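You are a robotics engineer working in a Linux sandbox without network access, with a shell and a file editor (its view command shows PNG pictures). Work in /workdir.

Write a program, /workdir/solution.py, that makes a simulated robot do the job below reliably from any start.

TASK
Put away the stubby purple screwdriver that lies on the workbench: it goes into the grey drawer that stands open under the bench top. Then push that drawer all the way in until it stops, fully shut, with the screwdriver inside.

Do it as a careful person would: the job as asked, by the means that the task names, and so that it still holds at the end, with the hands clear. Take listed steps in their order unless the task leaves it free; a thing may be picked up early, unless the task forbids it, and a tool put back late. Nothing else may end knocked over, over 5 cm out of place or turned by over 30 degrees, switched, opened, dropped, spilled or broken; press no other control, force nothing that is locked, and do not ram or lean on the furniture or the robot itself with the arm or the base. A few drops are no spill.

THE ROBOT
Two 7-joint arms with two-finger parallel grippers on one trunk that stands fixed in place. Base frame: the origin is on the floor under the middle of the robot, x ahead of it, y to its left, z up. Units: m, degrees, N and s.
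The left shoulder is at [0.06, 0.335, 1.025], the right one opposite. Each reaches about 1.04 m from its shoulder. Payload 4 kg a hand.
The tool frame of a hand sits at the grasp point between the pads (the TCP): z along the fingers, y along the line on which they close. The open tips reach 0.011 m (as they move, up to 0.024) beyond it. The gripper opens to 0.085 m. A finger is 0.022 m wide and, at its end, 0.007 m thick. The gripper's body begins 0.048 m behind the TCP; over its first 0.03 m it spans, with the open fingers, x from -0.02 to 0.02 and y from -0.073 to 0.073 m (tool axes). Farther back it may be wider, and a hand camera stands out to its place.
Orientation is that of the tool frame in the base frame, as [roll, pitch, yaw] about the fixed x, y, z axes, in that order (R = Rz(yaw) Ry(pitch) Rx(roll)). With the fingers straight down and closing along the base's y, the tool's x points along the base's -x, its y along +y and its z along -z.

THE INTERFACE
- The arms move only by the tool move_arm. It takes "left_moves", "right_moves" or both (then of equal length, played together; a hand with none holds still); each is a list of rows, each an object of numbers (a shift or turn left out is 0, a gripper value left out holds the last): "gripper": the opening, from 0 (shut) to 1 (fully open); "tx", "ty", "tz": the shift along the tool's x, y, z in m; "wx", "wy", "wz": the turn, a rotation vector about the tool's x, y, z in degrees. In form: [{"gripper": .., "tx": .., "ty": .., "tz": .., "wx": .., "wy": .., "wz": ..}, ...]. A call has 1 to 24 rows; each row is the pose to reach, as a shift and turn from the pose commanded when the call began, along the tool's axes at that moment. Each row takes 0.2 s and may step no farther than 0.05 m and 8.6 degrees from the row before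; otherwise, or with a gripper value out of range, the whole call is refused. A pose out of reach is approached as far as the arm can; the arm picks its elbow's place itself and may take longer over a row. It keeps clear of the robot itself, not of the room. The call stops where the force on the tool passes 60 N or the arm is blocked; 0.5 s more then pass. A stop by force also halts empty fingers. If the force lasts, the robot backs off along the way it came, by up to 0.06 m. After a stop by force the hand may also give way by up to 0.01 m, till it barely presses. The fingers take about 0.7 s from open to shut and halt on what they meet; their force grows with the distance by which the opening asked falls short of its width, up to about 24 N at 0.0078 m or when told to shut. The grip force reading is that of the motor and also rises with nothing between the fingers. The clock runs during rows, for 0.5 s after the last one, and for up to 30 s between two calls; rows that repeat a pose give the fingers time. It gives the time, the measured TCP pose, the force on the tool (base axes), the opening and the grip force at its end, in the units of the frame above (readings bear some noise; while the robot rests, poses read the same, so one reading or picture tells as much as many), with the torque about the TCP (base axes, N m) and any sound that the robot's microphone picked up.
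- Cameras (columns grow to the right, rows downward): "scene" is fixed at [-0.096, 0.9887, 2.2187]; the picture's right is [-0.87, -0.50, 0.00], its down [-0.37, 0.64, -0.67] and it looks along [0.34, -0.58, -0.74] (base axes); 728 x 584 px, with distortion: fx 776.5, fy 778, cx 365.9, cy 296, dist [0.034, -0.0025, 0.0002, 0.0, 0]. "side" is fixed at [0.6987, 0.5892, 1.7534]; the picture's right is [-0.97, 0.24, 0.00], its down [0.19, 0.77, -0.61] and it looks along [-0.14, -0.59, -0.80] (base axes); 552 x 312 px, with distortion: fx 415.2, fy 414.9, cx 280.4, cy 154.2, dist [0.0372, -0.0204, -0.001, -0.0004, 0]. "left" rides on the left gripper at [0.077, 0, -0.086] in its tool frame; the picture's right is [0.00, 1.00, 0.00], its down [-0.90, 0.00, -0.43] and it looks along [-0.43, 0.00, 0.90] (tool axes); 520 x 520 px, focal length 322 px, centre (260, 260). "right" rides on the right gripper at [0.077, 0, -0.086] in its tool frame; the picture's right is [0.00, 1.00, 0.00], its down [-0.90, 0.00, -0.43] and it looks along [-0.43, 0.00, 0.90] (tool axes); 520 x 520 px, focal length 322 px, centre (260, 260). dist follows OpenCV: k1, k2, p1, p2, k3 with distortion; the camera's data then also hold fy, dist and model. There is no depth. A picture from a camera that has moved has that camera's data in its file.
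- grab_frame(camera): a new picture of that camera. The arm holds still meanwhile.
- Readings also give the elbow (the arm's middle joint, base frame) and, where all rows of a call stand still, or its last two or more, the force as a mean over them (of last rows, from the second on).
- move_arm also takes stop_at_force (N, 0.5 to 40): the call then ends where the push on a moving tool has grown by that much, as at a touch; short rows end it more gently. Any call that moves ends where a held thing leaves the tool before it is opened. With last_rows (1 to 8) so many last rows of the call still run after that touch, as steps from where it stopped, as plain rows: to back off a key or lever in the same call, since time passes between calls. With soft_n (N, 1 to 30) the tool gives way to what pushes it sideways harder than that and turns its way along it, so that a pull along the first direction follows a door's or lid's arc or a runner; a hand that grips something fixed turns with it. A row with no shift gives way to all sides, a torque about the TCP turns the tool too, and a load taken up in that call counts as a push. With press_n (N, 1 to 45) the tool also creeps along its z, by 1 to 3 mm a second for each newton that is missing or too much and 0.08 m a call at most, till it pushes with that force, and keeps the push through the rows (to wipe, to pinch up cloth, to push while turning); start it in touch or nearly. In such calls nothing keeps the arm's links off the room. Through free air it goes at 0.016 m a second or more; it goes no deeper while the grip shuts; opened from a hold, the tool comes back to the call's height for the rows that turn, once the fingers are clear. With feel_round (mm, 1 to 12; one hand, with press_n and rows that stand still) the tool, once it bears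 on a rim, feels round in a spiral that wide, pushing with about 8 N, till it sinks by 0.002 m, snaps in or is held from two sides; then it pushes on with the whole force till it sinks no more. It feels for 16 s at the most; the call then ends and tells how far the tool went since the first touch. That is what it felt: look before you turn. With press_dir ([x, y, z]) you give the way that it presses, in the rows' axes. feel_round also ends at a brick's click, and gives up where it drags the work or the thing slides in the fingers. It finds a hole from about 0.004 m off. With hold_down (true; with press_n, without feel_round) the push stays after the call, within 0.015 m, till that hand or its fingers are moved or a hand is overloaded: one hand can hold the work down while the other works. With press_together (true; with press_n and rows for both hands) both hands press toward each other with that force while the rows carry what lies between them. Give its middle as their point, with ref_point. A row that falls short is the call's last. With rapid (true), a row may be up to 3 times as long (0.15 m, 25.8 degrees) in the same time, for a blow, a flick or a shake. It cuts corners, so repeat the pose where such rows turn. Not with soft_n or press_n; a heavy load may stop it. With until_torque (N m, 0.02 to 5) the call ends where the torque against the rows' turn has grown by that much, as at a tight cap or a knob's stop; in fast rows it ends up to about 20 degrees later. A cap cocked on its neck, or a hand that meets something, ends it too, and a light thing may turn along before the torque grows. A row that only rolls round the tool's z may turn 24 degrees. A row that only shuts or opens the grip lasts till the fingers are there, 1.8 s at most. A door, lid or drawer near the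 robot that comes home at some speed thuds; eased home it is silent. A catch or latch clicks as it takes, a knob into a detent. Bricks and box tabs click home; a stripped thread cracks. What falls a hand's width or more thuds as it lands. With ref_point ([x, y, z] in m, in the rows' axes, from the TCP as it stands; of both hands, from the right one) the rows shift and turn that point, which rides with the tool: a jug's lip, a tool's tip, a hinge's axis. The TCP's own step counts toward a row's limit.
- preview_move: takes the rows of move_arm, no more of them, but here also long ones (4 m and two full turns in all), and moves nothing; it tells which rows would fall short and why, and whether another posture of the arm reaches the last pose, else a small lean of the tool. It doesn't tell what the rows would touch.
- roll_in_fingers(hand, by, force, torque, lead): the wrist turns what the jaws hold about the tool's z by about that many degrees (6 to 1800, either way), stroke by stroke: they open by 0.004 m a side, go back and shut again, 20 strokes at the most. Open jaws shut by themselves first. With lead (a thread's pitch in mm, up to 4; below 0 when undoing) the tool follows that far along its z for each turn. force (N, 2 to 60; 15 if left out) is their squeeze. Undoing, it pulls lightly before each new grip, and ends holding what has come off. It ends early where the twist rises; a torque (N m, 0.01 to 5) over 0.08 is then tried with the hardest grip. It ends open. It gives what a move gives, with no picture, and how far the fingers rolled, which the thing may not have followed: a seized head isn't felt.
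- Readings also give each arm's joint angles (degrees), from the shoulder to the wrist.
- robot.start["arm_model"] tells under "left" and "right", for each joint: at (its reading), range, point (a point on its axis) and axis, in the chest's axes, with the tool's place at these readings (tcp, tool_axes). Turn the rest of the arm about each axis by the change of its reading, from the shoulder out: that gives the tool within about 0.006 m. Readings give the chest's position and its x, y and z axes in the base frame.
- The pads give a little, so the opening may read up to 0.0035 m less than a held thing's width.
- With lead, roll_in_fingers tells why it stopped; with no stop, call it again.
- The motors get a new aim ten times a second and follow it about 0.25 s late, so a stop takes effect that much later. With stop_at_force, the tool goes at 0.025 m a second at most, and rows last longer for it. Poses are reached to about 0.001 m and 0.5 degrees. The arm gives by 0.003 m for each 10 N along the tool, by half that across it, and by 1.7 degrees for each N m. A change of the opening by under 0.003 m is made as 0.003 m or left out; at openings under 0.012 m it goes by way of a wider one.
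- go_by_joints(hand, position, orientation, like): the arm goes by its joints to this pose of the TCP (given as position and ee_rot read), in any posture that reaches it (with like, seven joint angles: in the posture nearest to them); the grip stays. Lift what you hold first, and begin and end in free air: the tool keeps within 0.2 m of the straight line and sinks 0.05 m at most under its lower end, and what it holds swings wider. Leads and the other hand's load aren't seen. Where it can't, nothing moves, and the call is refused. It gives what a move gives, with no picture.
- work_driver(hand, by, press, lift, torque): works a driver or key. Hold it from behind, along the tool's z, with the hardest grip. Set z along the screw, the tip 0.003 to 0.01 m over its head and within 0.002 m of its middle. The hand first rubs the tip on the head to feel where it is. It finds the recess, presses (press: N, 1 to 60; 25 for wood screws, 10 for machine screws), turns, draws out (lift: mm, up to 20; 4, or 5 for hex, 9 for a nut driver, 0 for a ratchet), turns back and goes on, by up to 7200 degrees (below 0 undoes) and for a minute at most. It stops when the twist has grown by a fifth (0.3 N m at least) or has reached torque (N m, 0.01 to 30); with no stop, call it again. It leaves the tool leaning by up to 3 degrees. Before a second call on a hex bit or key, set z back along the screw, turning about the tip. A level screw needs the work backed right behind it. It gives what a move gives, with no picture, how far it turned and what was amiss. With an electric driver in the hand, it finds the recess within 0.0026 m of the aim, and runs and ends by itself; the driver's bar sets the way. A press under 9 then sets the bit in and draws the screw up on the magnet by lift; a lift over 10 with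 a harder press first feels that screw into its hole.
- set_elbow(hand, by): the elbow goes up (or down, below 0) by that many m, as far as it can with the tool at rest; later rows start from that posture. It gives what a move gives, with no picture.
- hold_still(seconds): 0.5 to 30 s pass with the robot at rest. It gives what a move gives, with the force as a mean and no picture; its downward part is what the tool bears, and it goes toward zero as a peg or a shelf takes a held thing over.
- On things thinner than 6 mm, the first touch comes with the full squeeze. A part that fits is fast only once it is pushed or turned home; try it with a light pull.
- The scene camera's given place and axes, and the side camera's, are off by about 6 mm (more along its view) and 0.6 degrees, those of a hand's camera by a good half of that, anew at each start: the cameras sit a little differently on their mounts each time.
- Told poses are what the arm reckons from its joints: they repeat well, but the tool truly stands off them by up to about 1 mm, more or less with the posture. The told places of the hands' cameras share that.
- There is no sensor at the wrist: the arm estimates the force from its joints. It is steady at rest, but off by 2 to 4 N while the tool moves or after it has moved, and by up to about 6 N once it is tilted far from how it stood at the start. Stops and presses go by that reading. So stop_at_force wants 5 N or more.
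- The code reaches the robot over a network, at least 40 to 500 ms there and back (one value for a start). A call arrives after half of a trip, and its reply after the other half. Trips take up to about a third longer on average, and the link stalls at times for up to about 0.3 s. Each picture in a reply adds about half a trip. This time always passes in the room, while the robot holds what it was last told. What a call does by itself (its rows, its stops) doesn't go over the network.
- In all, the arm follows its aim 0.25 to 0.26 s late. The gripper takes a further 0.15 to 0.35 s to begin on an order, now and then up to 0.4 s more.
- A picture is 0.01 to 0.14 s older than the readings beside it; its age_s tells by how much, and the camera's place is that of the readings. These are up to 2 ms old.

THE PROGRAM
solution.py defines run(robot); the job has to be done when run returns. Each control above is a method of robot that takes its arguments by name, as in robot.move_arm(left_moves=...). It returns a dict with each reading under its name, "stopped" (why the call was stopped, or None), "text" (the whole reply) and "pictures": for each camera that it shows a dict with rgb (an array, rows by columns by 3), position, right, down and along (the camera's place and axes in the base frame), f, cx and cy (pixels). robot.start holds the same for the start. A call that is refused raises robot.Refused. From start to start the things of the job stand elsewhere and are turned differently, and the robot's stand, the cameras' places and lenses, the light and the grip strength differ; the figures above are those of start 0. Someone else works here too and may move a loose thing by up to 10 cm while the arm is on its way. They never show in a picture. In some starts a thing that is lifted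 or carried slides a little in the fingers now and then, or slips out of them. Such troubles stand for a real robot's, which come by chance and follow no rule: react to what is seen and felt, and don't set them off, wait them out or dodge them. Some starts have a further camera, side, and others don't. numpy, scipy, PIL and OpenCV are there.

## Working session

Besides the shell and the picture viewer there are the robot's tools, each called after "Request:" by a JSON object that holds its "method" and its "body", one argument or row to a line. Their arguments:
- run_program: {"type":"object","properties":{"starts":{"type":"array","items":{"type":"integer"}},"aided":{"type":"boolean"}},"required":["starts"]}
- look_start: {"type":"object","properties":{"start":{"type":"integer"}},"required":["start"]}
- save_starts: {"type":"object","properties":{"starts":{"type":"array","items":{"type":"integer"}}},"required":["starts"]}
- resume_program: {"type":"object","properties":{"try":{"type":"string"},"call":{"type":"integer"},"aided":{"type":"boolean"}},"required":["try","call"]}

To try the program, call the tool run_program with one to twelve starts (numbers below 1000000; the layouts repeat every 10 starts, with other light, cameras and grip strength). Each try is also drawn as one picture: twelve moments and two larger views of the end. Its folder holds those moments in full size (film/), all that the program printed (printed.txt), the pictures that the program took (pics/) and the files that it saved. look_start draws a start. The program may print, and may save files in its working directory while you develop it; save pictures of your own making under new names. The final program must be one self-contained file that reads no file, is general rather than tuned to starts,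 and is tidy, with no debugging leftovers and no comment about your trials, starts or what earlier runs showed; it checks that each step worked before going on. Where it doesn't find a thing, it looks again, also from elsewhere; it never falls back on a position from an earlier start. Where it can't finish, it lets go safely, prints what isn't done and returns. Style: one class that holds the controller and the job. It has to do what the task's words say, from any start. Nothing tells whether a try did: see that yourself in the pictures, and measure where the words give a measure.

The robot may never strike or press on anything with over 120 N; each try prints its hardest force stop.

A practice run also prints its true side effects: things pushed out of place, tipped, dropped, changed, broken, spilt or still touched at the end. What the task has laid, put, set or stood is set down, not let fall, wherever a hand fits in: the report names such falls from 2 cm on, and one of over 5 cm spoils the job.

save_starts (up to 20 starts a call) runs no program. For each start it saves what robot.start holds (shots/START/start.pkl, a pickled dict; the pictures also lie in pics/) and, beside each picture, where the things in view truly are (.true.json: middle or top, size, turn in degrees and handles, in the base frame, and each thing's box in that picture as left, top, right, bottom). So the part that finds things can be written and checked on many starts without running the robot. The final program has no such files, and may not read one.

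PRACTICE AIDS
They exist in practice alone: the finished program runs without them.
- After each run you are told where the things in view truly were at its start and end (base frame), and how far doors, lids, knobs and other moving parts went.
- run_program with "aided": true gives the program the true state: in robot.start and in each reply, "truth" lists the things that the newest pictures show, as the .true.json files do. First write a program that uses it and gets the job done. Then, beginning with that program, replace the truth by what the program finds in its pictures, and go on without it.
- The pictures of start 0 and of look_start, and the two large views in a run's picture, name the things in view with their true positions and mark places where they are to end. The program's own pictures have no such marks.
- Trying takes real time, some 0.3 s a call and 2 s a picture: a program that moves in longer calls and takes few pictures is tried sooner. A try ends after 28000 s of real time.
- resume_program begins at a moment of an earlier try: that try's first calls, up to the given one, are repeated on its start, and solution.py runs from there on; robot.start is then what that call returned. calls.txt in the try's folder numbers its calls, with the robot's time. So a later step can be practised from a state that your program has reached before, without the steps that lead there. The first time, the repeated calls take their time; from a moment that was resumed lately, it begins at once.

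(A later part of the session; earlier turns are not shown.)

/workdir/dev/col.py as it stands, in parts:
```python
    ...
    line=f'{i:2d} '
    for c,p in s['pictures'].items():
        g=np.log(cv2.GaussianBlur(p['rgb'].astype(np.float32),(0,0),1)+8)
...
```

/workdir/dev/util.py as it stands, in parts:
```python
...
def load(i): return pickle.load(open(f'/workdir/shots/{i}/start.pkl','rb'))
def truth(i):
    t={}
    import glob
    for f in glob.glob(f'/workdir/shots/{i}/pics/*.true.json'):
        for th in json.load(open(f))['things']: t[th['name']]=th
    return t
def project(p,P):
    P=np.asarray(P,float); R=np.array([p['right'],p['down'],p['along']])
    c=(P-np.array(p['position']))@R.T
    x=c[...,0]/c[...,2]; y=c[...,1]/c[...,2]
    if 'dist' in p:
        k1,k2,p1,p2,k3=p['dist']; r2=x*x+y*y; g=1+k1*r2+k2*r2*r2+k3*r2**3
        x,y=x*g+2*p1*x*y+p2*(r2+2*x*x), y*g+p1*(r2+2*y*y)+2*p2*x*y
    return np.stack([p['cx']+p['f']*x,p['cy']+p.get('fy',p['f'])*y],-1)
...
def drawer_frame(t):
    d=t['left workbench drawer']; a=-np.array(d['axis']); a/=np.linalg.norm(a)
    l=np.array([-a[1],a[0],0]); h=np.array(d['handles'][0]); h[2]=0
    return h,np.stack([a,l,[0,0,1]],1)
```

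View /workdir/dev/z.png

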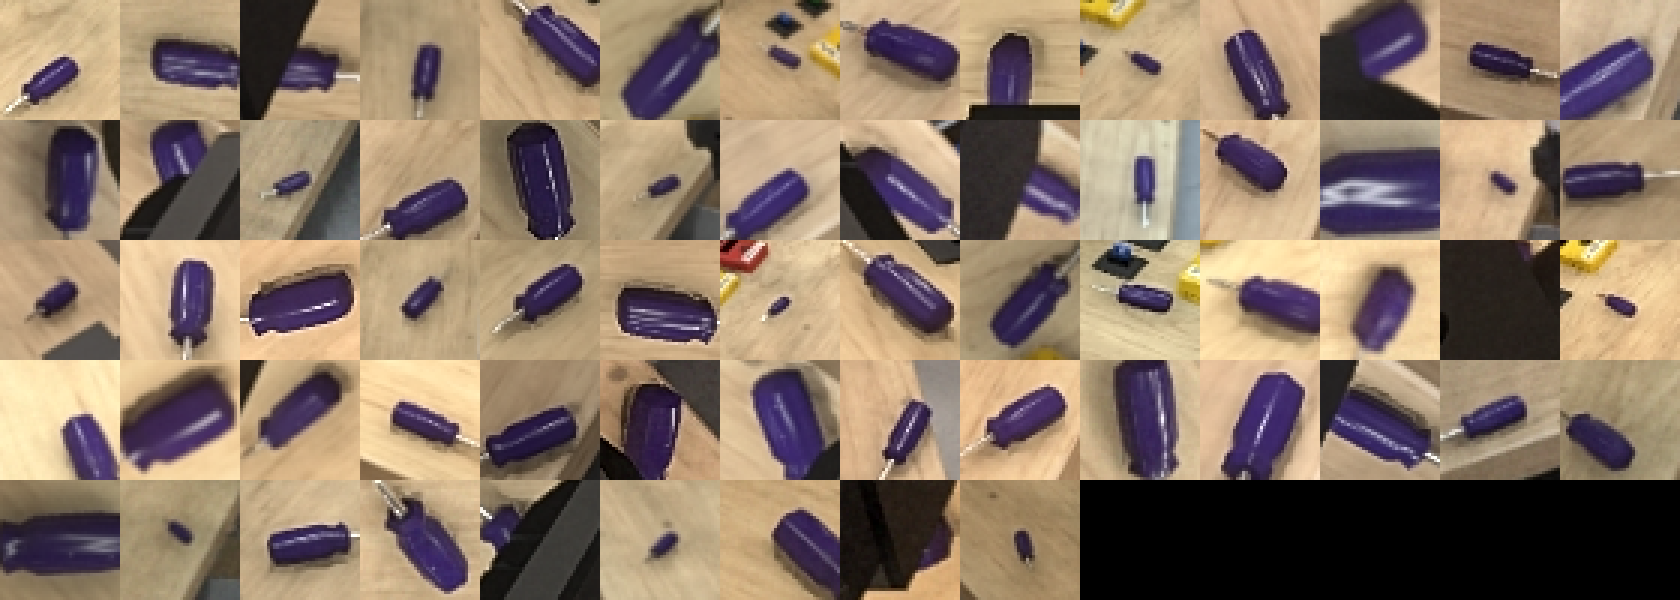

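```bash
cd /workdir; mkdir -p parts; cat > parts/a_head.py <<'E'
"""Put the stubby purple screwdriver into the open workbench drawer and push the drawer shut."""
import itertools

import cv2
import numpy as np
from scipy.spatial.transform import Rotation


class StowScrewdriver:
    """Controller and job.

    Lengths are in m, angles in degrees.  A pose is (position, rotation matrix) of a TCP in the
    base frame.  The bench frame has its origin on the upper front edge of the bench top, over
    the middle of the drawer; its axes point into the bench, to the left and up.
    """

    HANDS = ("left", "right")
    UP = np.array([0.0, 0.0, 1.0])

    # Shape of the furniture, in the bench frame.
    USUAL_BENCH_HEIGHT = 0.86       # only seeds the search; the height is fitted and then felt
    TOP_THICKNESS = 0.038
    FRONT_HALF_WIDTH = 0.244
    FRONT_THICKNESS = 0.018
    FRONT_Z = (-0.165, -0.045)
    TRAY_HALF_WIDTH = 0.237
    TRAY_FLOOR = -0.153
    TRAY_RIM = -0.073
    SHUT_DEPTH = 0.058              # the shut front lies this far behind the bench edge

    # Shape of the screwdriver's handle and of the gripper.
    HANDLE_RADIUS = 0.011
    HANDLE_LENGTH = 0.050
    FULL_OPENING = 0.085

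    class Trouble(Exception):
        """A step did not work."""

    def __init__(self, robot):
        self.robot = robot
        self.state = dict(robot.start)
        self.arms = {hand: self.read_arm_model(hand) for hand in self.HANDS}
        self.bench = None           # x, y, height, yaw, and how far the drawer's front stands out

    # ------------------------------------------------------------------ geometry

    @staticmethod
    def turn(axes, angles):
        return Rotation.from_euler(axes, angles, degrees=True).as_matrix()

    @staticmethod
    def wrap(angle, period=360.0):
        return (angle + period / 2) % period - period / 2

    @classmethod
    def aim(cls, azimuth, tilt, roll):
        """Tool rotation with the fingers leaning from straight down toward an azimuth.

        With roll 0 the hand camera is on the trailing side, with roll 180 on the leading side.
        """
        return cls.turn("ZYZ", np.stack(np.broadcast_arrays(azimuth, 180.0 - tilt, roll), -1))

    @staticmethod
    def corners(low, high):
        return np.array(list(itertools.product(*zip(low, high))))

    @classmethod
    def box_edges(cls, low, high):
        c = cls.corners(low, high)
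        return [(c[i], c[j]) for i in range(8) for j in range(i) if i ^ j in (1, 2, 4)]

    @staticmethod
    def dotted(start, end, spacing):
        count = int(np.linalg.norm(np.subtract(end, start)) / spacing) + 2
        return np.linspace(start, end, count)

    def from_bench(self, points, bench=None):
        bench = self.bench if bench is None else bench
        return np.asarray(points) @ self.turn("z", bench[3]).T + bench[:3]

    def to_bench(self, points, bench=None):
        bench = self.bench if bench is None else bench
        return (np.asarray(points) - bench[:3]) @ self.turn("z", bench[3])

    # ------------------------------------------------------------------ the robot's shape

    def pose(self, hand):
        return np.array(self.state[hand + "_position"]), self.turn("xyz", self.state[hand + "_ee_rot"])

    def joints(self, hand):
        return np.array(self.state[hand + "_joint angles"])

    def opening(self, hand):
        return self.state[hand + "_grip_width"]

    def force(self, hand):
        return np.array(self.state[hand + "_contact_force"])

    def read_arm_model(self, hand):
        """Reduce the told model to a shoulder, three link lengths and the joints' senses."""
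        model = self.robot.start["arm_model"][hand]
        points = np.array(model["point"])
        frame, senses = np.eye(3), []
        for index, (axis, angle) in enumerate(zip(model["axis"], model["at"])):
            local = 1 if index % 2 else 2
            senses.append(np.sign(frame[:, local] @ axis))
            frame = frame @ self.turn("xyz"[local], senses[-1] * angle)
        chain = np.array([points[1], points[3], points[5], model["tcp"]])
        return {
            "shoulder": np.r_[points[0, :2], points[1, 2]] + self.robot.start["chest position"],
            "links": np.linalg.norm(np.diff(chain, axis=0), axis=1),
            "senses": np.array(senses),
            "range": np.array(model["range"]),
            "flange": np.round(frame.T @ self.pose(hand)[1]),
        }

    def forward(self, hand, joints):
        """Elbow, wrist, TCP and tool rotation for rows of joint angles."""
        arm = self.arms[hand]
        angles = np.atleast_2d(joints) * arm["senses"]
        upper = self.turn("ZYZ", angles[:, :3])
        lower = upper @ self.turn("y", angles[:, 3:4])
        tool = lower @ self.turn("ZYZ", angles[:, 4:]) @ arm["flange"]
        elbow = arm["shoulder"] + arm["links"][0] * upper[:, :, 2]
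        wrist = elbow + arm["links"][1] * lower[:, :, 2]
        return elbow, wrist, wrist + arm["links"][2] * tool[:, :, 2], tool

    def inverse(self, hand, positions, rotations, swivel=0.0):
        """Joint angles with the elbow swung by swivel from straight up, and the room to their ends."""
        def unit(v):
            return v / np.maximum(np.linalg.norm(v, axis=-1, keepdims=True), 1e-9)

        def zyz(m):
            return np.stack([np.arctan2(m[..., 1, 2], m[..., 0, 2]), np.arccos(np.clip(m[..., 2, 2], -1, 1)),
                             np.arctan2(m[..., 2, 1], -m[..., 2, 0])], -1)

        arm = self.arms[hand]
        upper_length, lower_length, hand_length = arm["links"]
        wrist = positions - hand_length * rotations[..., 2] - arm["shoulder"]
        span = np.linalg.norm(wrist, axis=-1, keepdims=True)
        held = np.clip(span, 0.15, upper_length + lower_length - 1e-4)
        line = unit(wrist)
        rise = unit(self.UP - line * line[..., 2:])
        swivel = np.radians(swivel)
        rise = np.cos(swivel) * rise + np.sin(swivel) * np.cross(line, rise)
        along = (upper_length ** 2 - lower_length ** 2 + held ** 2) / (2 * held)
        elbow = line * along + rise * np.sqrt(upper_length ** 2 - along ** 2)
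        first, second = unit(elbow), unit(line * held - elbow)
        hinge = unit(np.cross(first, second))
        upper = np.stack([np.cross(hinge, first), hinge, first], -1)
        lower = np.stack([np.cross(hinge, second), hinge, second], -1)
        bend = np.arccos(np.clip(np.sum(first * second, -1, keepdims=True), -1, 1))
        shoulder = zyz(upper)
        leans_back = np.abs(shoulder[..., 2:]) > np.pi / 2
        shoulder = np.where(leans_back, shoulder * [1, -1, 1] + [np.pi, 0, np.pi], shoulder)
        angles = np.concatenate([shoulder, bend, zyz(np.swapaxes(lower, -1, -2) @ rotations @ arm["flange"].T)], -1)
        joints = self.wrap(np.degrees(angles)) * arm["senses"]
        room = np.minimum(joints - arm["range"][:, 0], arm["range"][:, 1] - joints)
        room[..., 3] = np.minimum(room[..., 3], joints[..., 3] - 12.0)      # not quite stretched
        room[..., 5] = np.minimum(room[..., 5], joints[..., 5] - 8.0)       # wrist not quite straight
        return joints, np.where(held[..., 0] == span[..., 0], room.min(-1), -90.0)

    @staticmethod
    def tip_reach(opening):
        """How far the finger tips reach beyond the TCP; they swing on a parallel linkage."""
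        return np.sqrt(0.0575 ** 2 - (opening / 2 - 0.0057) ** 2) - 0.033

    def hand_parts(self, opening):
        """Convex pieces of a hand, each as its corner points in the tool frame."""
        half, tip = opening / 2, self.tip_reach(opening)
        knuckle = 0.063 + 0.12 * opening
        parts = [self.corners((-0.057, -0.018, -0.127), (-0.030, 0.018, -0.085)),       # block on the back
                 self.corners((-0.020, -0.040, -0.100), (0.020, 0.040, -0.060)),        # palm
                 self.corners((-0.036, -0.036, -0.145), (0.036, 0.036, -0.092)),        # body
                 self.corners((0.064, -0.015, -0.120), (0.102, 0.015, -0.080)),         # hand camera
                 self.corners((0.036, -0.046, -0.172), (0.075, 0.046, -0.140))]         # wrist module
        outline = [(0.011, half, half + 0.007, tip), (0.011, half, half + 0.013, tip - 0.036),
                   (0.020, half, half + 0.032, tip - 0.050), (0.020, 0.008, knuckle, -0.058),
                   (0.020, 0.008, knuckle, -0.092)]
        for side, pair in itertools.product((-1, 1), zip(outline, outline[1:])):
            parts.append(np.array([(sign * x, side * y, z) for sign in (-1, 1)
                                   for y_index in (1, 2) for x, y, z in ((r[0], r[y_index], r[3]) for r in pair)]))
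        return parts

E
cat > parts/b_vision.py <<'E'
    # ------------------------------------------------------------------ pictures

    def view(self, name, picture):
        """A picture with its colour measures and the mask of what the robot itself hides."""
        view = dict(picture, name=name, position=np.array(picture["position"], float),
                    axes=np.array([picture["right"], picture["down"], picture["along"]], float),
                    focal=np.array([picture["f"], picture.get("fy", picture["f"])]),
                    centre=np.array([picture["cx"], picture["cy"]]) - 0.5,
                    dist=np.array(picture.get("dist", np.zeros(5)), float))
        logs = np.log(cv2.GaussianBlur(picture["rgb"].astype(np.float32), (0, 0), 0.8) + 8.0)
        view["logs"] = logs
        view["hidden"] = self.robot_mask(view)
        warmth = logs[..., 0] - logs[..., 2]
        plain = ~view["hidden"] & (logs[..., 1] > 4.2) & (warmth > -0.3) & (warmth < 0.8)
        wood = np.clip(np.percentile(warmth[plain], 65), 0.25, 0.6) if plain.any() else 0.4
        view["grey"] = np.clip((wood - 0.05 - warmth) / 0.28, 0, 1).astype(np.float32)
        view["grey"][warmth < wood - 0.85] = 0
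        return view

    def look(self, camera):
        return self.view(camera, self.robot.grab_frame(camera=camera)["pictures"][camera])

    @staticmethod
    def project(view, points):
        """Pixels and depths of points of the base frame."""
        local = (np.asarray(points) - view["position"]) @ view["axes"].T
        depth = local[..., 2]
        flat = local[..., :2] / np.maximum(depth, 1e-3)[..., None]
        r2 = np.minimum(np.sum(flat ** 2, -1, keepdims=True), 2.0)
        return flat * (1 + view["dist"][0] * r2 + view["dist"][1] * r2 ** 2) * view["focal"] + view["centre"], depth

    @staticmethod
    def rays(view, pixels):
        bent = (np.asarray(pixels, float) - view["centre"]) / view["focal"]
        flat = bent
        for _ in range(3):
            r2 = np.sum(flat ** 2, -1, keepdims=True)
            flat = bent / (1 + view["dist"][0] * r2 + view["dist"][1] * r2 ** 2)
        return np.concatenate([flat, np.ones_like(flat[..., :1])], -1) @ view["axes"]

    def on_plane(self, view, pixels, height):
        rays = self.rays(view, pixels)
        return view["position"] + rays * (height - view["position"][2]) / np.minimum(rays[..., 2:], -1e-3)

    @staticmethod
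    def sample(image, pixels, outside=0.0):
        grid = np.clip(pixels, -1e4, 1e4).astype(np.float32).reshape(-1, pixels.shape[-2], 2)
        values = cv2.remap(image.astype(np.float32), grid, None, cv2.INTER_LINEAR, borderValue=outside)
        return values.reshape(pixels.shape[:-1])

    def robot_mask(self, view):
        pieces = [self.corners((-0.16, -0.48, 0.66), (0.16, 0.48, 0.75)),       # cross beam
                  self.corners((-0.10, -0.10, 0.00), (0.10, 0.10, 0.70)),       # pedestal
                  self.corners((-0.22, -0.22, 0.00), (0.22, 0.22, 0.08))]       # foot
        cube = self.corners((-0.05,) * 3, (0.05,) * 3)
        for hand in self.HANDS:
            position, rotation = self.pose(hand)
            shoulder = self.arms[hand]["shoulder"]
            chain = [shoulder - 0.28 * self.UP, shoulder, np.array(self.state[hand + "_elbow"]),
                     position - self.arms[hand]["links"][2] * rotation[:, 2], position - 0.19 * rotation[:, 2]]
            parts = self.hand_parts(self.opening(hand))
            if hand == view["name"]:
                chain, parts = chain[:2], parts[1:2] + parts[5:]
            pieces += [np.vstack([a + cube, b + cube]) for a, b in zip(chain, chain[1:])]
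            pieces += [part @ rotation.T + position for part in parts]
        mask = np.zeros(view["rgb"].shape[:2], np.uint8)
        for piece in pieces:
            pixels, depth = self.project(view, piece)
            if np.sum(depth > 0.01) >= 3:
                outline = np.clip(pixels[depth > 0.01], -5e3, 5e3).astype(np.int32)
                cv2.fillConvexPoly(mask, cv2.convexHull(outline), 1)
        return cv2.dilate(mask, np.ones((13, 13), np.uint8)) > 0

    # ------------------------------------------------------------------ finding the drawer

    def search_drawer(self, views):
        """Coarse search of a plan view for a grey oblong that juts out from a wooden edge."""
        cell, count = 0.01, 241
        axis = (np.arange(count) - count // 2) * cell
        plan = np.stack(np.meshgrid(axis, axis), -1)

        def evidence(height):
            points = np.dstack([plan, np.full((count, count), height)])
            total, seen = np.zeros((count, count)), np.zeros((count, count))
            for view in views:
                pixels, depth = self.project(view, points)
                clear = (self.sample(view["hidden"], pixels, 1.0) < 0.5) & (depth > 0.05)
                total += clear * (2 * self.sample(view["grey"], pixels) - 1)
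                seen += clear
            return (total / (seen + 0.5)).astype(np.float32)

        def oblong(table, deep, wide):
            """Mean over an oblong, given in the bench frame, for every place of that frame."""
            index = np.arange(count)
            x0, x1, y0, y1 = (np.clip(index + round(v / cell), 0, count) for v in (*deep, *wide))
            total = table[np.ix_(y1, x1)] - table[np.ix_(y0, x1)] - table[np.ix_(y1, x0)] + table[np.ix_(y0, x0)]
            return total * cell ** 2 / (deep[1] - deep[0]) / (wide[1] - wide[0])

        height = self.USUAL_BENCH_HEIGHT
        maps = evidence(height + self.TRAY_RIM), evidence(height)
        half = self.FRONT_HALF_WIDTH
        best = (-np.inf, None)
        for yaw in np.arange(-110.0, 111.0, 2.5):
            spots = plan @ self.turn("z", yaw)[:2, :2].T
            rim, top = (cv2.integral(self.sample(m, spots / cell + count // 2)) for m in maps)
            edge = oblong(top, (-0.08, -0.01), (-0.2, 0.2)) - oblong(top, (0.0, 0.12), (-0.32, 0.32))
            for out in (0.15, 0.18, 0.21, 0.24, 0.27, 0.30):
                sides = oblong(rim, (-out, 0.0), (half + 0.02, half + 0.1)) + \
                    oblong(rim, (-out, 0.0), (-half - 0.1, -half - 0.02))
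                score = edge + 2 * oblong(rim, (-out, 0.0), (-half, half)) - 0.5 * sides - \
                    oblong(rim, (-out - 0.1, -out - 0.02), (-half, half)) + out
                score[(plan[..., 0] < out + 0.1) | (spots[..., 0] < 0.0)] = -np.inf
                where = np.unravel_index(np.argmax(score), score.shape)
                if score[where] > best[0]:
                    best = (score[where], np.r_[spots[where], height, yaw, out])
        return best

    def furniture_boxes(self, out):
        """Drawer front, tray and bench top as solid boxes in the bench frame."""
        back = -out + self.FRONT_THICKNESS
        return [((-out, -self.FRONT_HALF_WIDTH, self.FRONT_Z[0]), (back, self.FRONT_HALF_WIDTH, self.FRONT_Z[1])),
                ((back, -self.TRAY_HALF_WIDTH, self.TRAY_FLOOR - 0.005),
                 (back + 0.59, self.TRAY_HALF_WIDTH, self.TRAY_RIM)),
                ((0.0, -0.33, -self.TOP_THICKNESS), (0.7, 0.33, 0.0))]

    def cast(self, view, pixels, bench):
        """For each pixel, whether the model shows the drawer there, and the depth of the model."""
        eye = self.to_bench(view["position"], bench)
        rays = self.rays(view, pixels) @ self.turn("z", bench[3]) + 1e-12
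        depths = []
        for box in self.furniture_boxes(bench[4]):
            steps = (np.array(box)[:, None] - eye) / rays
            enter, leave = steps.min(0).max(-1), steps.max(0).min(-1)
            depths.append(np.where((enter < leave) & (enter > 0), enter, np.inf))
        return np.minimum(depths[0], depths[1]) < depths[2], np.min(depths, 0)

    def outline_points(self, bench):
        """Points along the model's edges, and the direction of the edge at each."""
        edges = [edge for box in self.furniture_boxes(bench[4]) for edge in self.box_edges(*box)]
        shares = (np.arange(24) + 0.5)[:, None] / 24
        points = np.concatenate([a + (b - a) * shares for a, b in edges])
        ways = np.repeat([(b - a) / np.linalg.norm(b - a) for a, b in edges], len(shares), 0)
        weights = np.repeat([np.linalg.norm(b - a) / len(shares) for a, b in edges], len(shares))
        return self.from_bench(points, bench), ways @ self.turn("z", bench[3]).T, weights

    def match_outline(self, view, bench, reach):
        """Pair the model's outline with the nearest step from warm to grey across it."""
        points, ways, weights = self.outline_points(bench)
        pixels, depth = self.project(view, points)
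        tangent = self.project(view, points + 0.002 * ways)[0] - pixels
        tangent /= np.maximum(np.linalg.norm(tangent, axis=1, keepdims=True), 1e-9)
        normal = tangent[:, ::-1] * [1, -1]
        ahead, behind = (self.cast(view, pixels + side * 0.3 * normal, bench)[0] for side in (1, -1))
        normal[behind] *= -1
        keep = (ahead != behind) & (depth > 0.05) & (self.cast(view, pixels, bench)[1] > depth - 0.004)
        keep &= self.to_bench(points, bench)[:, 0] < 0.01
        scale = view["focal"][0] / np.maximum(depth, 0.05)
        offsets = np.linspace(-1, 1, 41) * (reach * scale[:, None] + 2.0)
        strip = pixels[:, None] + offsets[..., None] * normal[:, None]
        keep &= self.sample(view["hidden"], strip, 1.0).max(1) < 0.5
        slope = sum(side * self.sample(view["grey"], strip + (side * 2.0 * normal + shift * tangent)[:, None])
                    for side in (1, -1) for shift in (-3, 0, 3)) / 3
        found = keep & (slope.max(1) > 0.35)
        pull = np.maximum(slope - 0.75 * slope.max(1, keepdims=True), 0) + 1e-9
        target = pixels + (np.sum(pull * offsets, 1) / pull.sum(1))[:, None] * normal
        return {"index": np.flatnonzero(found), "target": target[found], "normal": normal[found] / scale[found, None],
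                "weight": weights[found] * np.clip(0.5 / depth[found], 0, 1) ** 4, "expected": weights[keep].sum(),
                "length": weights[found]}

    def fit_drawer(self, views, bench):
        """Fit the model's outline to the pictures; also give the share and length of it that match."""
        def misfit(guess):
            points = self.outline_points(guess)[0]
            return np.concatenate([np.sum((self.project(view, points[m["index"]])[0] - m["target"]) * m["normal"], 1)
                                   for view, m in zip(views, matches)])

        bench, steps = np.array(bench, float), np.diag([1e-3, 1e-3, 1e-3, 0.2, 1e-3])
        for reach in (0.03, 0.03, 0.02, 0.02, 0.012, 0.012, 0.008):
            matches = [self.match_outline(view, bench, reach) for view in views]
            errors = misfit(bench)
            if len(errors) < 12:
                return bench, 0.0, 0.0
            slopes = np.stack([misfit(bench + step) - errors for step in steps], 1)
            weights = np.concatenate([m["weight"] for m in matches]) / (1 + (2 * errors / reach) ** 2)
            normal = slopes.T @ (slopes * weights[:, None]) + np.diag([1, 1, 5, 1, 1]) * 2e-9
            bench -= steps @ np.linalg.solve(normal, slopes.T @ (weights * errors))
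        length = np.concatenate([m["length"] for m in matches])[np.abs(misfit(bench)) < 0.008].sum()
        return bench, length / sum(m["expected"] for m in matches), length

    # ------------------------------------------------------------------ finding the screwdriver

    @staticmethod
    def purple_patches(view):
        """Filled outlines of the purple patches, as arrays of pixels."""
        red, blue = (view["logs"][..., channel] - view["logs"][..., 1] for channel in (0, 2))
        hue = (red > 0.15 * blue) & (red < 1.1 * blue + 0.1) & (view["logs"][..., 2] > 3.5)
        core = hue & (blue > 0.27) & (red < 0.85 * blue) & (view["logs"][..., 2] > 3.9)
        mask = cv2.morphologyEx((hue & (blue > 0.17)).astype(np.uint8), cv2.MORPH_CLOSE, np.ones((5, 5), np.uint8))
        count, labels = cv2.connectedComponents(mask)
        sizes, cores = np.bincount(labels.ravel(), minlength=count), np.bincount(labels[core], minlength=count)
        patches = []
        for label in np.flatnonzero((cores >= 6) & (cores > 0.2 * sizes)):
            if label:
                filled = np.zeros_like(mask)
                cv2.fillConvexPoly(filled, cv2.convexHull(cv2.findNonZero((labels == label).astype(np.uint8))), 1)
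                patches.append(cv2.findNonZero(filled)[:, 0].astype(float))
        return patches

    def sightings(self, view):
        """Purple things of the handle's size that lie on the bench or in the drawer."""
        found = []
        for pixels in self.purple_patches(view):
            middle = pixels.mean(0)
            for place, level in (("bench", 0.0), ("drawer", self.TRAY_FLOOR)):
                height = self.bench[2] + level + self.HANDLE_RADIUS
                deep, wide, _ = self.to_bench(self.on_plane(view, middle, height))
                if place == "bench" and -0.004 < deep < 0.5 and abs(wide) < 0.8:
                    break
                if place == "drawer" and -self.bench[4] < deep < 0.35 and abs(wide) < self.TRAY_HALF_WIDTH:
                    break
            else:
                continue
            points = self.on_plane(view, pixels, height)
            ray = self.rays(view, middle)
            ray /= np.linalg.norm(ray)
            steps = self.on_plane(view, middle + np.eye(2), height) - self.on_plane(view, middle, height)
            area = len(pixels) * np.linalg.norm(np.cross(*steps)) * abs(ray[2])
            size = area / (2 * self.HANDLE_RADIUS * self.HANDLE_LENGTH)
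            if not 0.15 < size < 1.9:
                continue
            # A slanted view smears the handle's thickness along the line of sight.
            spread = np.cov(points[:, :2].T) - np.outer(ray[:2], ray[:2]) * (self.HANDLE_RADIUS / ray[2]) ** 2 / 4
            lengths, axes = np.linalg.eigh(spread)
            border = np.any((pixels < 2) | (pixels > np.array(view["rgb"].shape[1::-1]) - 3))
            found.append({"place": place, "position": points.mean(0), "size": size,
                          "yaw": np.degrees(np.arctan2(axes[1, 1], axes[0, 1])),
                          "length": np.sqrt(12 * max(lengths[1], 0.0)),
                          "distance": np.linalg.norm(points.mean(0) - view["position"]),
                          "cut": bool(border or self.sample(view["hidden"], pixels[None]).mean() > 0.15)})
        return found

E
cat > dev/tv.py <<'E'
import sys,time; sys.path.insert(0,'dev')
from util import *
import types,glob,os
src=open('parts/a_head.py').read()+open('parts/b_vision.py').read()
ns={}; exec(src,ns); C=ns['StowScrewdriver']
def true_bench(i):
    o,R=drawer_frame(truth(i)); e=o+R[:,0]*0.254
    return np.array([e[0],e[1],.86,np.degrees(np.arctan2(R[1,0],R[0,0])),.212])
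if __name__=='__main__':
  ids=[int(a) for a in sys.argv[1:]] or sorted(int(os.path.basename(d)) for d in glob.glob('shots/*'))
  for i in ids:
    s=load(i); j=C(types.SimpleNamespace(start=s)); t0=time.time()
    views=[j.view(n,p) for n,p in s['pictures'].items()]
    sc,b=j.search_drawer(views); t1=time.time(); tb=true_bench(i)
    f,share,L=j.fit_drawer(views,b); t2=time.time()
    def err(b): return np.r_[j.to_bench(b[:3],tb)*1000,b[3]-tb[3],(b[4]-tb[4])*1000].round(0).astype(int)
    j.bench=f; sd=truth(i)['purple stubby screwdriver']; ax=np.array([np.cos(np.radians(sd['yaw'])),np.sin(np.radians(sd['yaw'])),0]); c=np.array(sd['centre'])-.015*ax
    ss=' '.join(f"{v['name'][:2]}:{x['place'][0]}{np.linalg.norm(x['position'][:2]-c[:2])*1000:.0f}/{j.wrap(x['yaw']-sd['yaw'],180):.0f}/{x['size']:.1f}{'c' if x['cut'] else ''}" for v in views for x in j.sightings(v))
    print(i,f'{sc:.1f}',err(b),err(f),f'{share:.2f} {L:.1f} t {t1-t0:.1f} {t2-t1:.1f}',ss)
    if i==ids[0]:
        for h in j.HANDS:
            e,w,p,R=j.forward(h,j.joints(h)); print('fk',(p[0]-j.pose(h)[0]).round(4),np.degrees(Rot.from_matrix(R[0].T@j.pose(h)[1]).magnitude()).round(2), j.inverse(h,*j.pose(h))[0].round(0), j.joints(h))
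E
python3 dev/tv.py
```

```text
0 4.9 [-10  25   0   0  -2] [1 1 0 0 1] 0.86 3.9 t 2.0 0.2 sc:b24/0/0.7 ri:b11/1/0.8 le:b7/7/0.5c si:b12/1/0.6
fk [ 0.0044  0.0004 -0.0007] 0.05 [ 21.   9.   0.  75.   0.  96. 159.] [  4.5  10.5 -20.7  74.1   3.7  96.  155.6]
fk [ 0.01    0.0009 -0.0025] 0.04 [ 22.  10.  -0.  75.   0.  95. 158.] [-12.9  15.4 -48.5  73.8  11.7  95.6 147. ]
1 4.5 [ -1 -17   0  -2  -2] [5 5 0 0 4] 0.73 3.1 t 1.9 0.2 sc:b20/0/0.8 le:b6/-1/0.7 si:b10/9/0.4
2 4.7 [-10  25   0   0  -2] [-4 -2  9 -1 -7] 0.64 2.9 t 2.0 0.2 sc:b8/1/0.7 le:b5/2/0.4c si:b18/3/0.4
3 4.1 [-11 -17   0  -2  -2] [  1  -7 -10   0   2] 0.77 2.7 t 1.9 0.2 sc:b2/1/0.8 ri:b6/12/0.6 le:b15/55/0.2c si:b10/0/0.8
4 4.5 [ 1 35  0  0 -2] [-6  0  5  0 -4] 0.56 2.5 t 1.9 0.1 sc:b18/-0/0.9 ri:b6/-0/0.7c le:b20/-14/0.4c si:b13/-4/0.6
5 4.3 [-20  38   0   2 -32] [ 2  3 -4  0  3] 0.82 3.5 t 1.9 0.1 sc:b22/-1/0.8 ri:b3/-2/0.8 si:b10/-13/0.4
6 4.5 [-12  28   0   5  -2] [ 1 10 -3  0 -3] 0.79 3.7 t 1.8 0.1 sc:b16/0/0.8 ri:b10/-2/0.7c le:b17/0/0.5 si:b6/0/0.7
7 4.1 [-12  46   0   2 -32] [ 3  2 -7  0  6] 0.49 1.7 t 1.9 0.2 sc:b41/0/0.7 ri:b5/-0/0.9 si:b10/23/0.3c
8 4.4 [-10   5   0   0  -2] [ 0 -1 10  1 -4] 0.74 3.0 t 1.9 0.2 sc:b16/-0/0.8 le:b5/-12/0.7c si:b639/-62/1.2c si:b14/-3/0.5c
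9 4.7 [-1 -2  0 -2 -2] [-1 -1  3  0  0] 0.89 3.9 t 2.0 0.2 sc:b5/1/0.7 le:b1/1/0.8 si:b3/-4/0.6
10 4.5 [-10  25   0   0  -2] [ 17   0 -10   0  11] 0.69 3.1 t 1.9 0.2 sc:b25/2/0.7 ri:b32/-0/0.9
11 4.5 [-20  -5   0   0 -32] [ 5 -4 -3  0 -1] 0.86 3.8 t 2.0 0.2 sc:b14/1/0.7 ri:b12/-12/0.2c le:b9/1/0.7 si:b14/-1/0.7
12 4.5 [-30  25   0   0 -32] [-21   2  19   0 -17] 0.77 3.6 t 2.0 0.2 sc:b42/3/0.6 ri:b28/-7/0.5c si:b33/14/0.4
13 4.1 [-30  -5   0   0 -32] [-10   4  11   0  -8] 0.64 2.9 t 2.0 0.2 sc:b36/-1/0.6 ri:b15/-5/0.7 le:b19/-1/0.5c si:b12/1/0.7
14 4.4 [-1 27  0  2 -2] [ 6  6 -7  0  2] 0.93 3.3 t 2.0 0.2 sc:b9/0/0.9 ri:b13/-1/0.7c le:b6/-2/0.8c si:b7/-1/0.8
15 4.2 [-30  27   0   2 -32] [-4  1  3  0 -4] 0.81 3.9 t 2.0 0.2 sc:b4/0/0.7 ri:b4/-1/0.7 le:b13/-19/0.4c
16 4.3 [-21  26   0   2  -2] [-3  2  7  0 -5] 0.92 4.1 t 2.0 0.2 sc:b13/1/0.8 le:b2/0/0.9c si:b5/0/0.8
17 4.3 [ 1 35  0  0 -2] [ 0  4  2  0 -1] 0.86 4.0 t 2.0 0.2 sc:b29/3/0.6 ri:b1/0/0.8 si:b23/11/0.3
18 4.5 [-10   5   0   0  -2] [ 7 -1 -6  0  5] 0.71 3.6 t 2.0 0.2 sc:b9/-2/0.9 ri:b12/0/0.7 le:b21/-3/0.2c si:b7/-6/0.3
19 4.4 [-30 -15   0   0  -2] [-1  1 -1  0  2] 0.76 3.0 t 2.0 0.2 sc:b18/1/0.7 ri:b9/18/0.4c si:b6/8/0.3
```

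```bash
cd /workdir; cat > parts/c_plan.py <<'E'
    # ------------------------------------------------------------------ clearance

    def hand_points(self, opening):
        """Points on the surface of the hand and wrist, in the tool frame."""
        points = [self.dotted(a, b, 0.012) for part in self.hand_parts(opening)
                  for i, a in enumerate(part) for j, b in enumerate(part[:i]) if i ^ j in (1, 2, 4)]
        ring = np.radians(np.arange(0, 360, 30))
        for z, radius in ((-0.16, 0.042), (-0.20, 0.045), (-0.24, 0.048), (-0.28, 0.065), (-0.32, 0.065)):
            points.append(np.stack([radius * np.cos(ring), radius * np.sin(ring), np.full_like(ring, z)], 1))
        return np.unique(np.round(np.vstack(points), 4), axis=0)

    def bench_boxes(self):
        """The bench top, and the frame and neighbouring handles under it."""
        return [((0.0, -2.0, -self.TOP_THICKNESS), (0.8, 2.0, 0.0)),
                ((0.045, self.FRONT_HALF_WIDTH + 0.005, -0.9), (0.8, 2.0, 0.0)),
                ((0.045, -2.0, -0.9), (0.8, -self.FRONT_HALF_WIDTH - 0.005, 0.0)),
                ((0.0, -2.0, -0.12), (0.8, -0.4, 0.0))]

    def drawer_boxes(self, out):
        """The drawer's front, handle and side walls."""
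        wall = self.TRAY_HALF_WIDTH
        return [self.furniture_boxes(out)[0], ((-out - 0.05, -0.072, -0.11), (-out, 0.072, -0.094)),
                ((-out, wall - 0.006, self.TRAY_FLOOR), (0.1, wall + 0.008, self.TRAY_RIM)),
                ((-out, -wall - 0.008, self.TRAY_FLOOR), (0.1, -wall + 0.006, self.TRAY_RIM))]

    def room_boxes(self):
        """All that a passing hand keeps away from, with the space that things on the bench take up."""
        return self.bench_boxes() + self.drawer_boxes(self.bench[4]) + [
            ((0.33, -2.0, 0.0), (0.8, 2.0, 0.05)), ((0.48, -2.0, 0.0), (0.8, 2.0, 0.3))]

    @staticmethod
    def distance(points, boxes):
        points = np.reshape(points, (-1, 3))
        return min(np.linalg.norm(points - np.clip(points, low, high), axis=1).min() for low, high in boxes)

    @staticmethod
    def carried(points, positions, rotations):
        """Tool points in the base frame, for each of several poses."""
        return np.einsum("nij,kj->nki", np.reshape(rotations, (-1, 3, 3)), points) + np.reshape(positions, (-1, 1, 3))

    def arm_clearance(self, hand, joints):
        """Least gap from the forearm to the room, and from forearm and hand to the robot's frame."""
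        elbow, wrist, tcp, _ = self.forward(hand, joints)
        forearm = np.linspace(elbow, wrist, 6)
        frame = [((-0.16, -0.48, 0.0), (0.16, 0.48, 0.75)), ((-0.12, -0.05, 0.0), (0.05, 0.05, 1.6))]
        frame += [(arm["shoulder"] - (0.05, 0.05, 0.3), arm["shoulder"] + 0.05) for arm in self.arms.values()]
        return min(self.distance(self.to_bench(forearm), self.room_boxes()),
                   self.distance(np.vstack([forearm[2:], np.linspace(wrist, tcp, 6)]), frame)) - 0.06

    def path_room(self, hand, positions, rotations):
        """Joint angles along paths (poses run along the last but one axis) and each path's least room."""
        joints, room = self.inverse(hand, positions, rotations)
        jumps = np.abs(np.diff(joints, axis=-2)).max((-1, -2))
        return joints, np.where(jumps < 60.0, room.min(-1), -90.0)

    # ------------------------------------------------------------------ planning

    def grasp_position(self, middle, azimuth, tilt):
        """TCP position at which the pads hold the handle's middle, their tips just off what it lies on."""
        sin, cos = np.sin(np.radians(tilt)), np.cos(np.radians(tilt))
        tip, half_width = self.tip_reach(0.02), 0.011
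        cover = self.HANDLE_RADIUS - self.TIP_GAP
        behind = cover * sin / cos
        ahead = min(cover * cos / max(sin, 1e-6), 2 * half_width / cos - behind)
        offset = tip * sin - half_width * cos + (ahead - behind) / 2
        return middle + self.turn("z", azimuth) @ [-offset, 0.0, tip * cos + half_width * sin - cover]

    def approach_path(self, seen, grasp):
        """Looking pose, hovering pose and grasping pose."""
        rotation = self.aim(seen["yaw"] + grasp["turn"], grasp["tilt"], grasp["roll"])
        position = self.grasp_position(seen["position"], seen["yaw"] + grasp["turn"], grasp["tilt"])
        hover = position + self.HOVER * self.UP
        return np.array([hover - 0.11 * rotation[:, 2], hover, position]), np.array([rotation] * 3)

    def grasp_options(self, seen, hand_in_use):
        """Ways to take the handle, best first.

        A far handle is reached by leaning the fingers along it.  If it lies across that direction
        they come down askew, and turn it into line as they close.
        """
        options = []
        for hand, end, skew, tilt, roll in itertools.product(
                self.HANDS, (0, 180), (0, 10, -10, 20, -20, 30, -30, 40, -40, 50, -50, 60, -60),
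                (0, 10, 20, 30, 40, 50, 60), (0, 180)):
            if tilt > 0 and (roll == 180 or tilt <= 20) or tilt == skew == roll == 0:
                options.append({"hand": hand, "turn": end + skew, "skew": abs(skew), "tilt": tilt, "roll": roll,
                                "opening": min(0.046 + 0.00065 * abs(skew), self.FULL_OPENING)})
        for hand in self.HANDS:
            own = [grasp for grasp in options if grasp["hand"] == hand]
            paths = [self.approach_path(seen, grasp) for grasp in own]
            rooms = self.path_room(hand, np.array([p[0] for p in paths]), np.array([p[1] for p in paths]))[1]
            for grasp, room in zip(own, rooms):
                grasp["room"] = room
                grasp["cost"] = (grasp["tilt"] / 20) ** 2 + (grasp["skew"] / 10) ** 2 + \
                    max(0.0, 20 - room) / 4 + 3.0 * (hand_in_use not in (None, hand))
        return sorted((grasp for grasp in options if grasp["room"] > 5), key=lambda grasp: grasp["cost"])

    def plan_grasp(self, seen, hand_in_use=None, shunned=()):
        """The best grasp that is clear of other things and from which the drawer can be reached."""
        fallback = None
        for grasp in self.grasp_options(seen, hand_in_use)[:60]:
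            if (grasp["hand"], grasp["turn"], grasp["tilt"], grasp["roll"]) in shunned:
                continue
            positions, rotations = self.approach_path(seen, grasp)
            if self.arm_clearance(grasp["hand"], self.inverse(grasp["hand"], positions, rotations)[0]) < 0.02:
                continue
            if grasp["skew"] > self.MOST_SKEW or self.plan_carry(grasp, positions[-1], rotations[-1]):
                return grasp
            fallback = fallback or grasp
        if fallback is None:
            raise self.Trouble("the screwdriver lies out of reach")
        return fallback

    def carry_path(self, start, rotation, grasp, spin, deep, wide):
        """Low over the bench to its edge, out over the drawer and down to the drawer's floor."""
        lifted = start + self.LIFT * self.UP
        azimuth = self.azimuth(rotation, grasp["roll"]) + spin
        middle = self.from_bench((deep, wide, self.TRAY_FLOOR + self.HANDLE_RADIUS))
        end = self.grasp_position(middle, azimuth, grasp["tilt"])
        over = np.r_[end[:2], lifted[2]]
        edge = over + self.turn("z", self.bench[3]) @ [0.06 - deep, 0.0, 0.0]
        positions = np.vstack([np.linspace(lifted, edge, 8), np.linspace(edge, over, 4)[1:],
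                               np.linspace(over, end, 6)[1:]])
        spins = spin * np.minimum(np.arange(len(positions)) / 7, 1)
        return positions, self.turn("z", spins[:, None]) @ rotation

    @staticmethod
    def azimuth(rotation, roll):
        """The azimuth that aim() was given for this rotation."""
        side = rotation[:, 1] * np.cos(np.radians(roll))
        return np.degrees(np.arctan2(-side[0], side[1]))

    def plan_carry(self, grasp, start, rotation, count=1):
        """The best few paths from a grasp into the drawer."""
        hand, out = grasp["hand"], self.bench[4]
        middle = (self.FRONT_THICKNESS - out) / 2
        across = self.bench[3] + 90.0 - self.azimuth(rotation, grasp["roll"])
        spins = [spin for spin in self.wrap(across, 15.0) + np.arange(-195, 196, 15)]
        choices = list(itertools.product(spins, (middle - 0.02, middle, middle + 0.02), (-0.12, -0.06, 0.0, 0.06, 0.12)))
        paths = [self.carry_path(start, rotation, grasp, *choice) for choice in choices]
        joints, rooms = self.path_room(hand, np.array([p[0] for p in paths]), np.array([p[1] for p in paths]))
        points = self.hand_points(self.RELEASE_OPENING)
        boxes = self.bench_boxes() + self.drawer_boxes(out)
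        ranked = []
        for (spin, _, wide), (positions, rotations), angles, room in zip(choices, paths, joints, rooms):
            if room > 5:
                # The way down is straight, so the boxes reach down as far as the hand has to pass them.
                body = self.to_bench(self.carried(points, positions[-1], rotations[-1]))
                gap = self.distance(body, [((low[0], low[1], -1.0), high) for low, high in boxes])
                cost = max(0.0, 0.04 - gap) * 300 + max(0.0, 25 - room) / 5 + abs(spin) / 90 + abs(wide) * 8
                if gap > 0.018:
                    ranked.append((cost, len(ranked), positions, rotations, angles))
        clear = ((positions, rotations) for _, _, positions, rotations, angles in sorted(ranked)
                 if self.arm_clearance(hand, angles) > 0.02)
        return list(itertools.islice(clear, count))

    def push_path(self, push, out):
        """From above the drawer down in front of it, then along its travel and a little beyond.

        The fingers lean further over on the way, to get in under the bench top.
        """
        start = -out - self.PUSH_RUN_UP
        deeps = np.r_[[start] * 3, np.linspace(start, self.SHUT_DEPTH + 0.012, 10)]
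        heights = self.PUSH_Z + np.r_[0.21, 0.14, 0.07, np.zeros(10)]
        tilts = np.interp(deeps, (start, 0.0), (push["first_tilt"], push["last_tilt"]))
        rotations = self.aim(self.bench[3] + push["slant"], tilts, push["roll"])
        tips = self.from_bench(np.stack([deeps, np.full_like(deeps, push["wide"]), heights], 1))
        return tips - self.tip_reach(0.0) * rotations[:, :, 2], rotations

    def push_clearance(self, positions, rotations, out):
        """Least gap from the hand to the bench, and from all but the fingers to the moving drawer."""
        points = self.hand_points(0.0)
        body = self.to_bench(self.carried(points, positions, rotations))
        tips = self.to_bench(positions + self.tip_reach(0.0) * rotations[:, :, 2])
        to_drawer = min(self.distance(part[points[:, 2] < -0.02], self.drawer_boxes(min(out, -tip[0])))
                        for part, tip in zip(body, tips))
        return self.distance(body, self.bench_boxes()), to_drawer

    def plan_push(self, out, hand_in_use):
        """Ways to push the drawer's front, beside its handle, with shut fingers; best first."""
        keys = ("wide", "slant", "first_tilt", "last_tilt", "roll")
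        pushes = [dict(zip(keys, values)) for values in itertools.product(
            (-0.15, 0.15), (-30, -15, 0, 15, 30), (30, 45, 60, 75), (65, 75, 85), (-90, -60, -30, 0, 30, 60, 90))
            if values[2] <= values[3]]
        paths = [self.push_path(push, out) for push in pushes]
        options = []
        for hand in self.HANDS:
            joints, rooms = self.path_room(hand, np.array([p[0] for p in paths]), np.array([p[1] for p in paths]))
            for push, path, angles, room in zip(pushes, paths, joints, rooms):
                if room > 6:
                    cost = max(0.0, 30 - room) / 4 + (push["slant"] / 20) ** 2 + (75 - push["first_tilt"]) / 20 + \
                        np.abs(np.diff(angles, axis=0)).max() / 12 + 1.0 * (hand != hand_in_use)
                    options.append((cost, len(options), hand, path, angles, push))
        ranked = []
        for cost, index, hand, path, angles, push in sorted(options):
            if len(ranked) >= 40:
                break
            arm = self.arm_clearance(hand, angles)
            if arm > 0.025:
                to_bench, to_drawer = self.push_clearance(*path, out)
                if to_bench > 0.015 and to_drawer > 0.008:
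                    cost += max(0.0, 0.035 - to_bench) * 250 + max(0.0, 0.08 - arm) * 50
                    ranked.append((cost, index, hand, path, dict(push, gaps=(to_bench, to_drawer, arm))))
        return [option[2:] for option in sorted(ranked)]

E
python3 - <<'E'
import re
s=open('/workdir/parts/a_head.py').read()
s=s.replace('''    FULL_OPENING = 0.085
''','''    FULL_OPENING = 0.085

    # How the job is done.
    TIP_GAP = 0.002                 # finger tips over the surface while they hold the handle
    HOVER = 0.035                   # height of the last look over the grasp
    LIFT = 0.035                    # carrying height over the bench
    MOST_SKEW = 20                  # after a more skewed grasp the handle is let go and taken anew
    RELEASE_OPENING = 0.042
    PUSH_Z = -0.122                 # where the fingers meet the drawer's front, in the bench frame
    PUSH_RUN_UP = 0.035
''')
open('/workdir/parts/a_head.py','w').write(s)
E
cat > dev/tp.py <<'E'
import sys,time; sys.path.insert(0,'dev')
from util import *
import types
src=''.join(open(f'parts/{n}.py').read() for n in('a_head','b_vision','c_plan'))
ns={}; exec(src,ns); C=ns['StowScrewdriver']
from tv import true_bench
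for i in range(10):
    s=load(i); j=C(types.SimpleNamespace(start=s)); j.bench=true_bench(i)
    sd=truth(i)['purple stubby screwdriver']; ax=np.array([np.cos(np.radians(sd['yaw'])),np.sin(np.radians(sd['yaw'])),0]); c=np.array(sd['centre'])-.015*ax
    seen=dict(position=c,yaw=sd['yaw']); t0=time.time()
    g=j.plan_grasp(seen); t1=time.time()
    P,R=j.approach_path(seen,g); cr=j.plan_carry(g,P[-1],R[-1]); t2=time.time()
    print(i,j.to_bench(c).round(3),{k:(round(float(v),2) if k!='hand' else v) for k,v in g.items()},f'{t1-t0:.1f} {t2-t1:.1f}')
    if cr: p,r=cr[0]; print('    place',j.to_bench(p[-1]).round(3),round(j.wrap(j.azimuth(r[-1],g['roll'])-j.bench[3])),'spin',round(j.wrap(j.azimuth(r[-1],g['roll'])-j.azimuth(r[0],g['roll']))),j.path_room(g['hand'],p,r)[1].round())
    pp=j.plan_push(j.bench[4],g['hand']); t3=time.time()
    if pp:
        h,path,push=pp[0]; q,room=j.path_room(h,*path)
        print('    push',len(pp),h,{k:np.round(v,3).tolist() for k,v in push.items()},room.round(),f'{t3-t2:.1f}',q[3].round().astype(int),q[-1].round().astype(int))
    else: print('    NO PUSH')
E
python3 dev/tp.py
```

```text
0 [ 0.214 -0.072  0.011] {'hand': 'right', 'turn': -20.0, 'skew': 20.0, 'tilt': 40.0, 'roll': 180.0, 'opening': 0.06, 'room': 15.1, 'cost': 9.23} 0.1 0.1
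    place [-0.097 -0.009 -0.125] 90 spin 31 15.0
    NO PUSH
1 [ 0.291 -0.019  0.011] {'hand': 'left', 'turn': 180.0, 'skew': 0.0, 'tilt': 10.0, 'roll': 0.0, 'opening': 0.05, 'room': 23.63, 'cost': 0.25} 0.1 0.1
    place [-0.097 -0.003 -0.125] 90 spin 168 32.0
    NO PUSH
2 [0.242 0.013 0.011] {'hand': 'left', 'turn': 0.0, 'skew': 0.0, 'tilt': 40.0, 'roll': 180.0, 'opening': 0.05, 'room': 24.31, 'cost': 4.0} 0.1 0.1
    place [-0.097  0.009 -0.125] -90 spin -81 24.0
    NO PUSH
3 [ 0.052 -0.207  0.011] {'hand': 'left', 'turn': 0.0, 'skew': 0.0, 'tilt': 10.0, 'roll': 0.0, 'opening': 0.05, 'room': 21.88, 'cost': 0.25} 0.1 0.1
    place [-0.097 -0.003 -0.125] 90 spin -179 22.0
    NO PUSH
4 [0.021 0.112 0.011] {'hand': 'right', 'turn': 180.0, 'skew': 0.0, 'tilt': 0.0, 'roll': 0.0, 'opening': 0.05, 'room': 24.13, 'cost': 0.0} 0.1 0.1
    place [-0.097  0.06  -0.127] -90 spin 40 30.0
    NO PUSH
5 [ 0.03  -0.164  0.011] {'hand': 'right', 'turn': 180.0, 'skew': 0.0, 'tilt': 0.0, 'roll': 0.0, 'opening': 0.05, 'room': 32.77, 'cost': 0.0} 0.1 0.1
    place [-0.097  0.06  -0.127] -90 spin 30 26.0
    NO PUSH
6 [0.029 0.158 0.011] {'hand': 'right', 'turn': 0.0, 'skew': 0.0, 'tilt': 10.0, 'roll': 0.0, 'opening': 0.05, 'room': 28.79, 'cost': 0.25} 0.1 0.1
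    place [-0.097  0.003 -0.125] -90 spin 173 29.0
    NO PUSH
7 [ 0.05  -0.228  0.011] {'hand': 'right', 'turn': 0.0, 'skew': 0.0, 'tilt': 0.0, 'roll': 0.0, 'opening': 0.05, 'room': 26.9, 'cost': 0.0} 0.1 0.1
    place [-0.097  0.06  -0.127] -60 spin -18 30.0
    NO PUSH
8 [ 0.114 -0.097  0.011] {'hand': 'left', 'turn': 180.0, 'skew': 0.0, 'tilt': 10.0, 'roll': 0.0, 'opening': 0.05, 'room': 30.78, 'cost': 0.25} 0.1 0.1
    place [-0.097 -0.003 -0.125] 90 spin 55 23.0
    NO PUSH
9 [ 0.108 -0.161  0.011] {'hand': 'left', 'turn': 10.0, 'skew': 10.0, 'tilt': 30.0, 'roll': 180.0, 'opening': 0.05, 'room': 32.2, 'cost': 3.25} 0.1 0.1
    place [-0.113  0.007 -0.124] -120 spin -13 22.0
    NO PUSH
```

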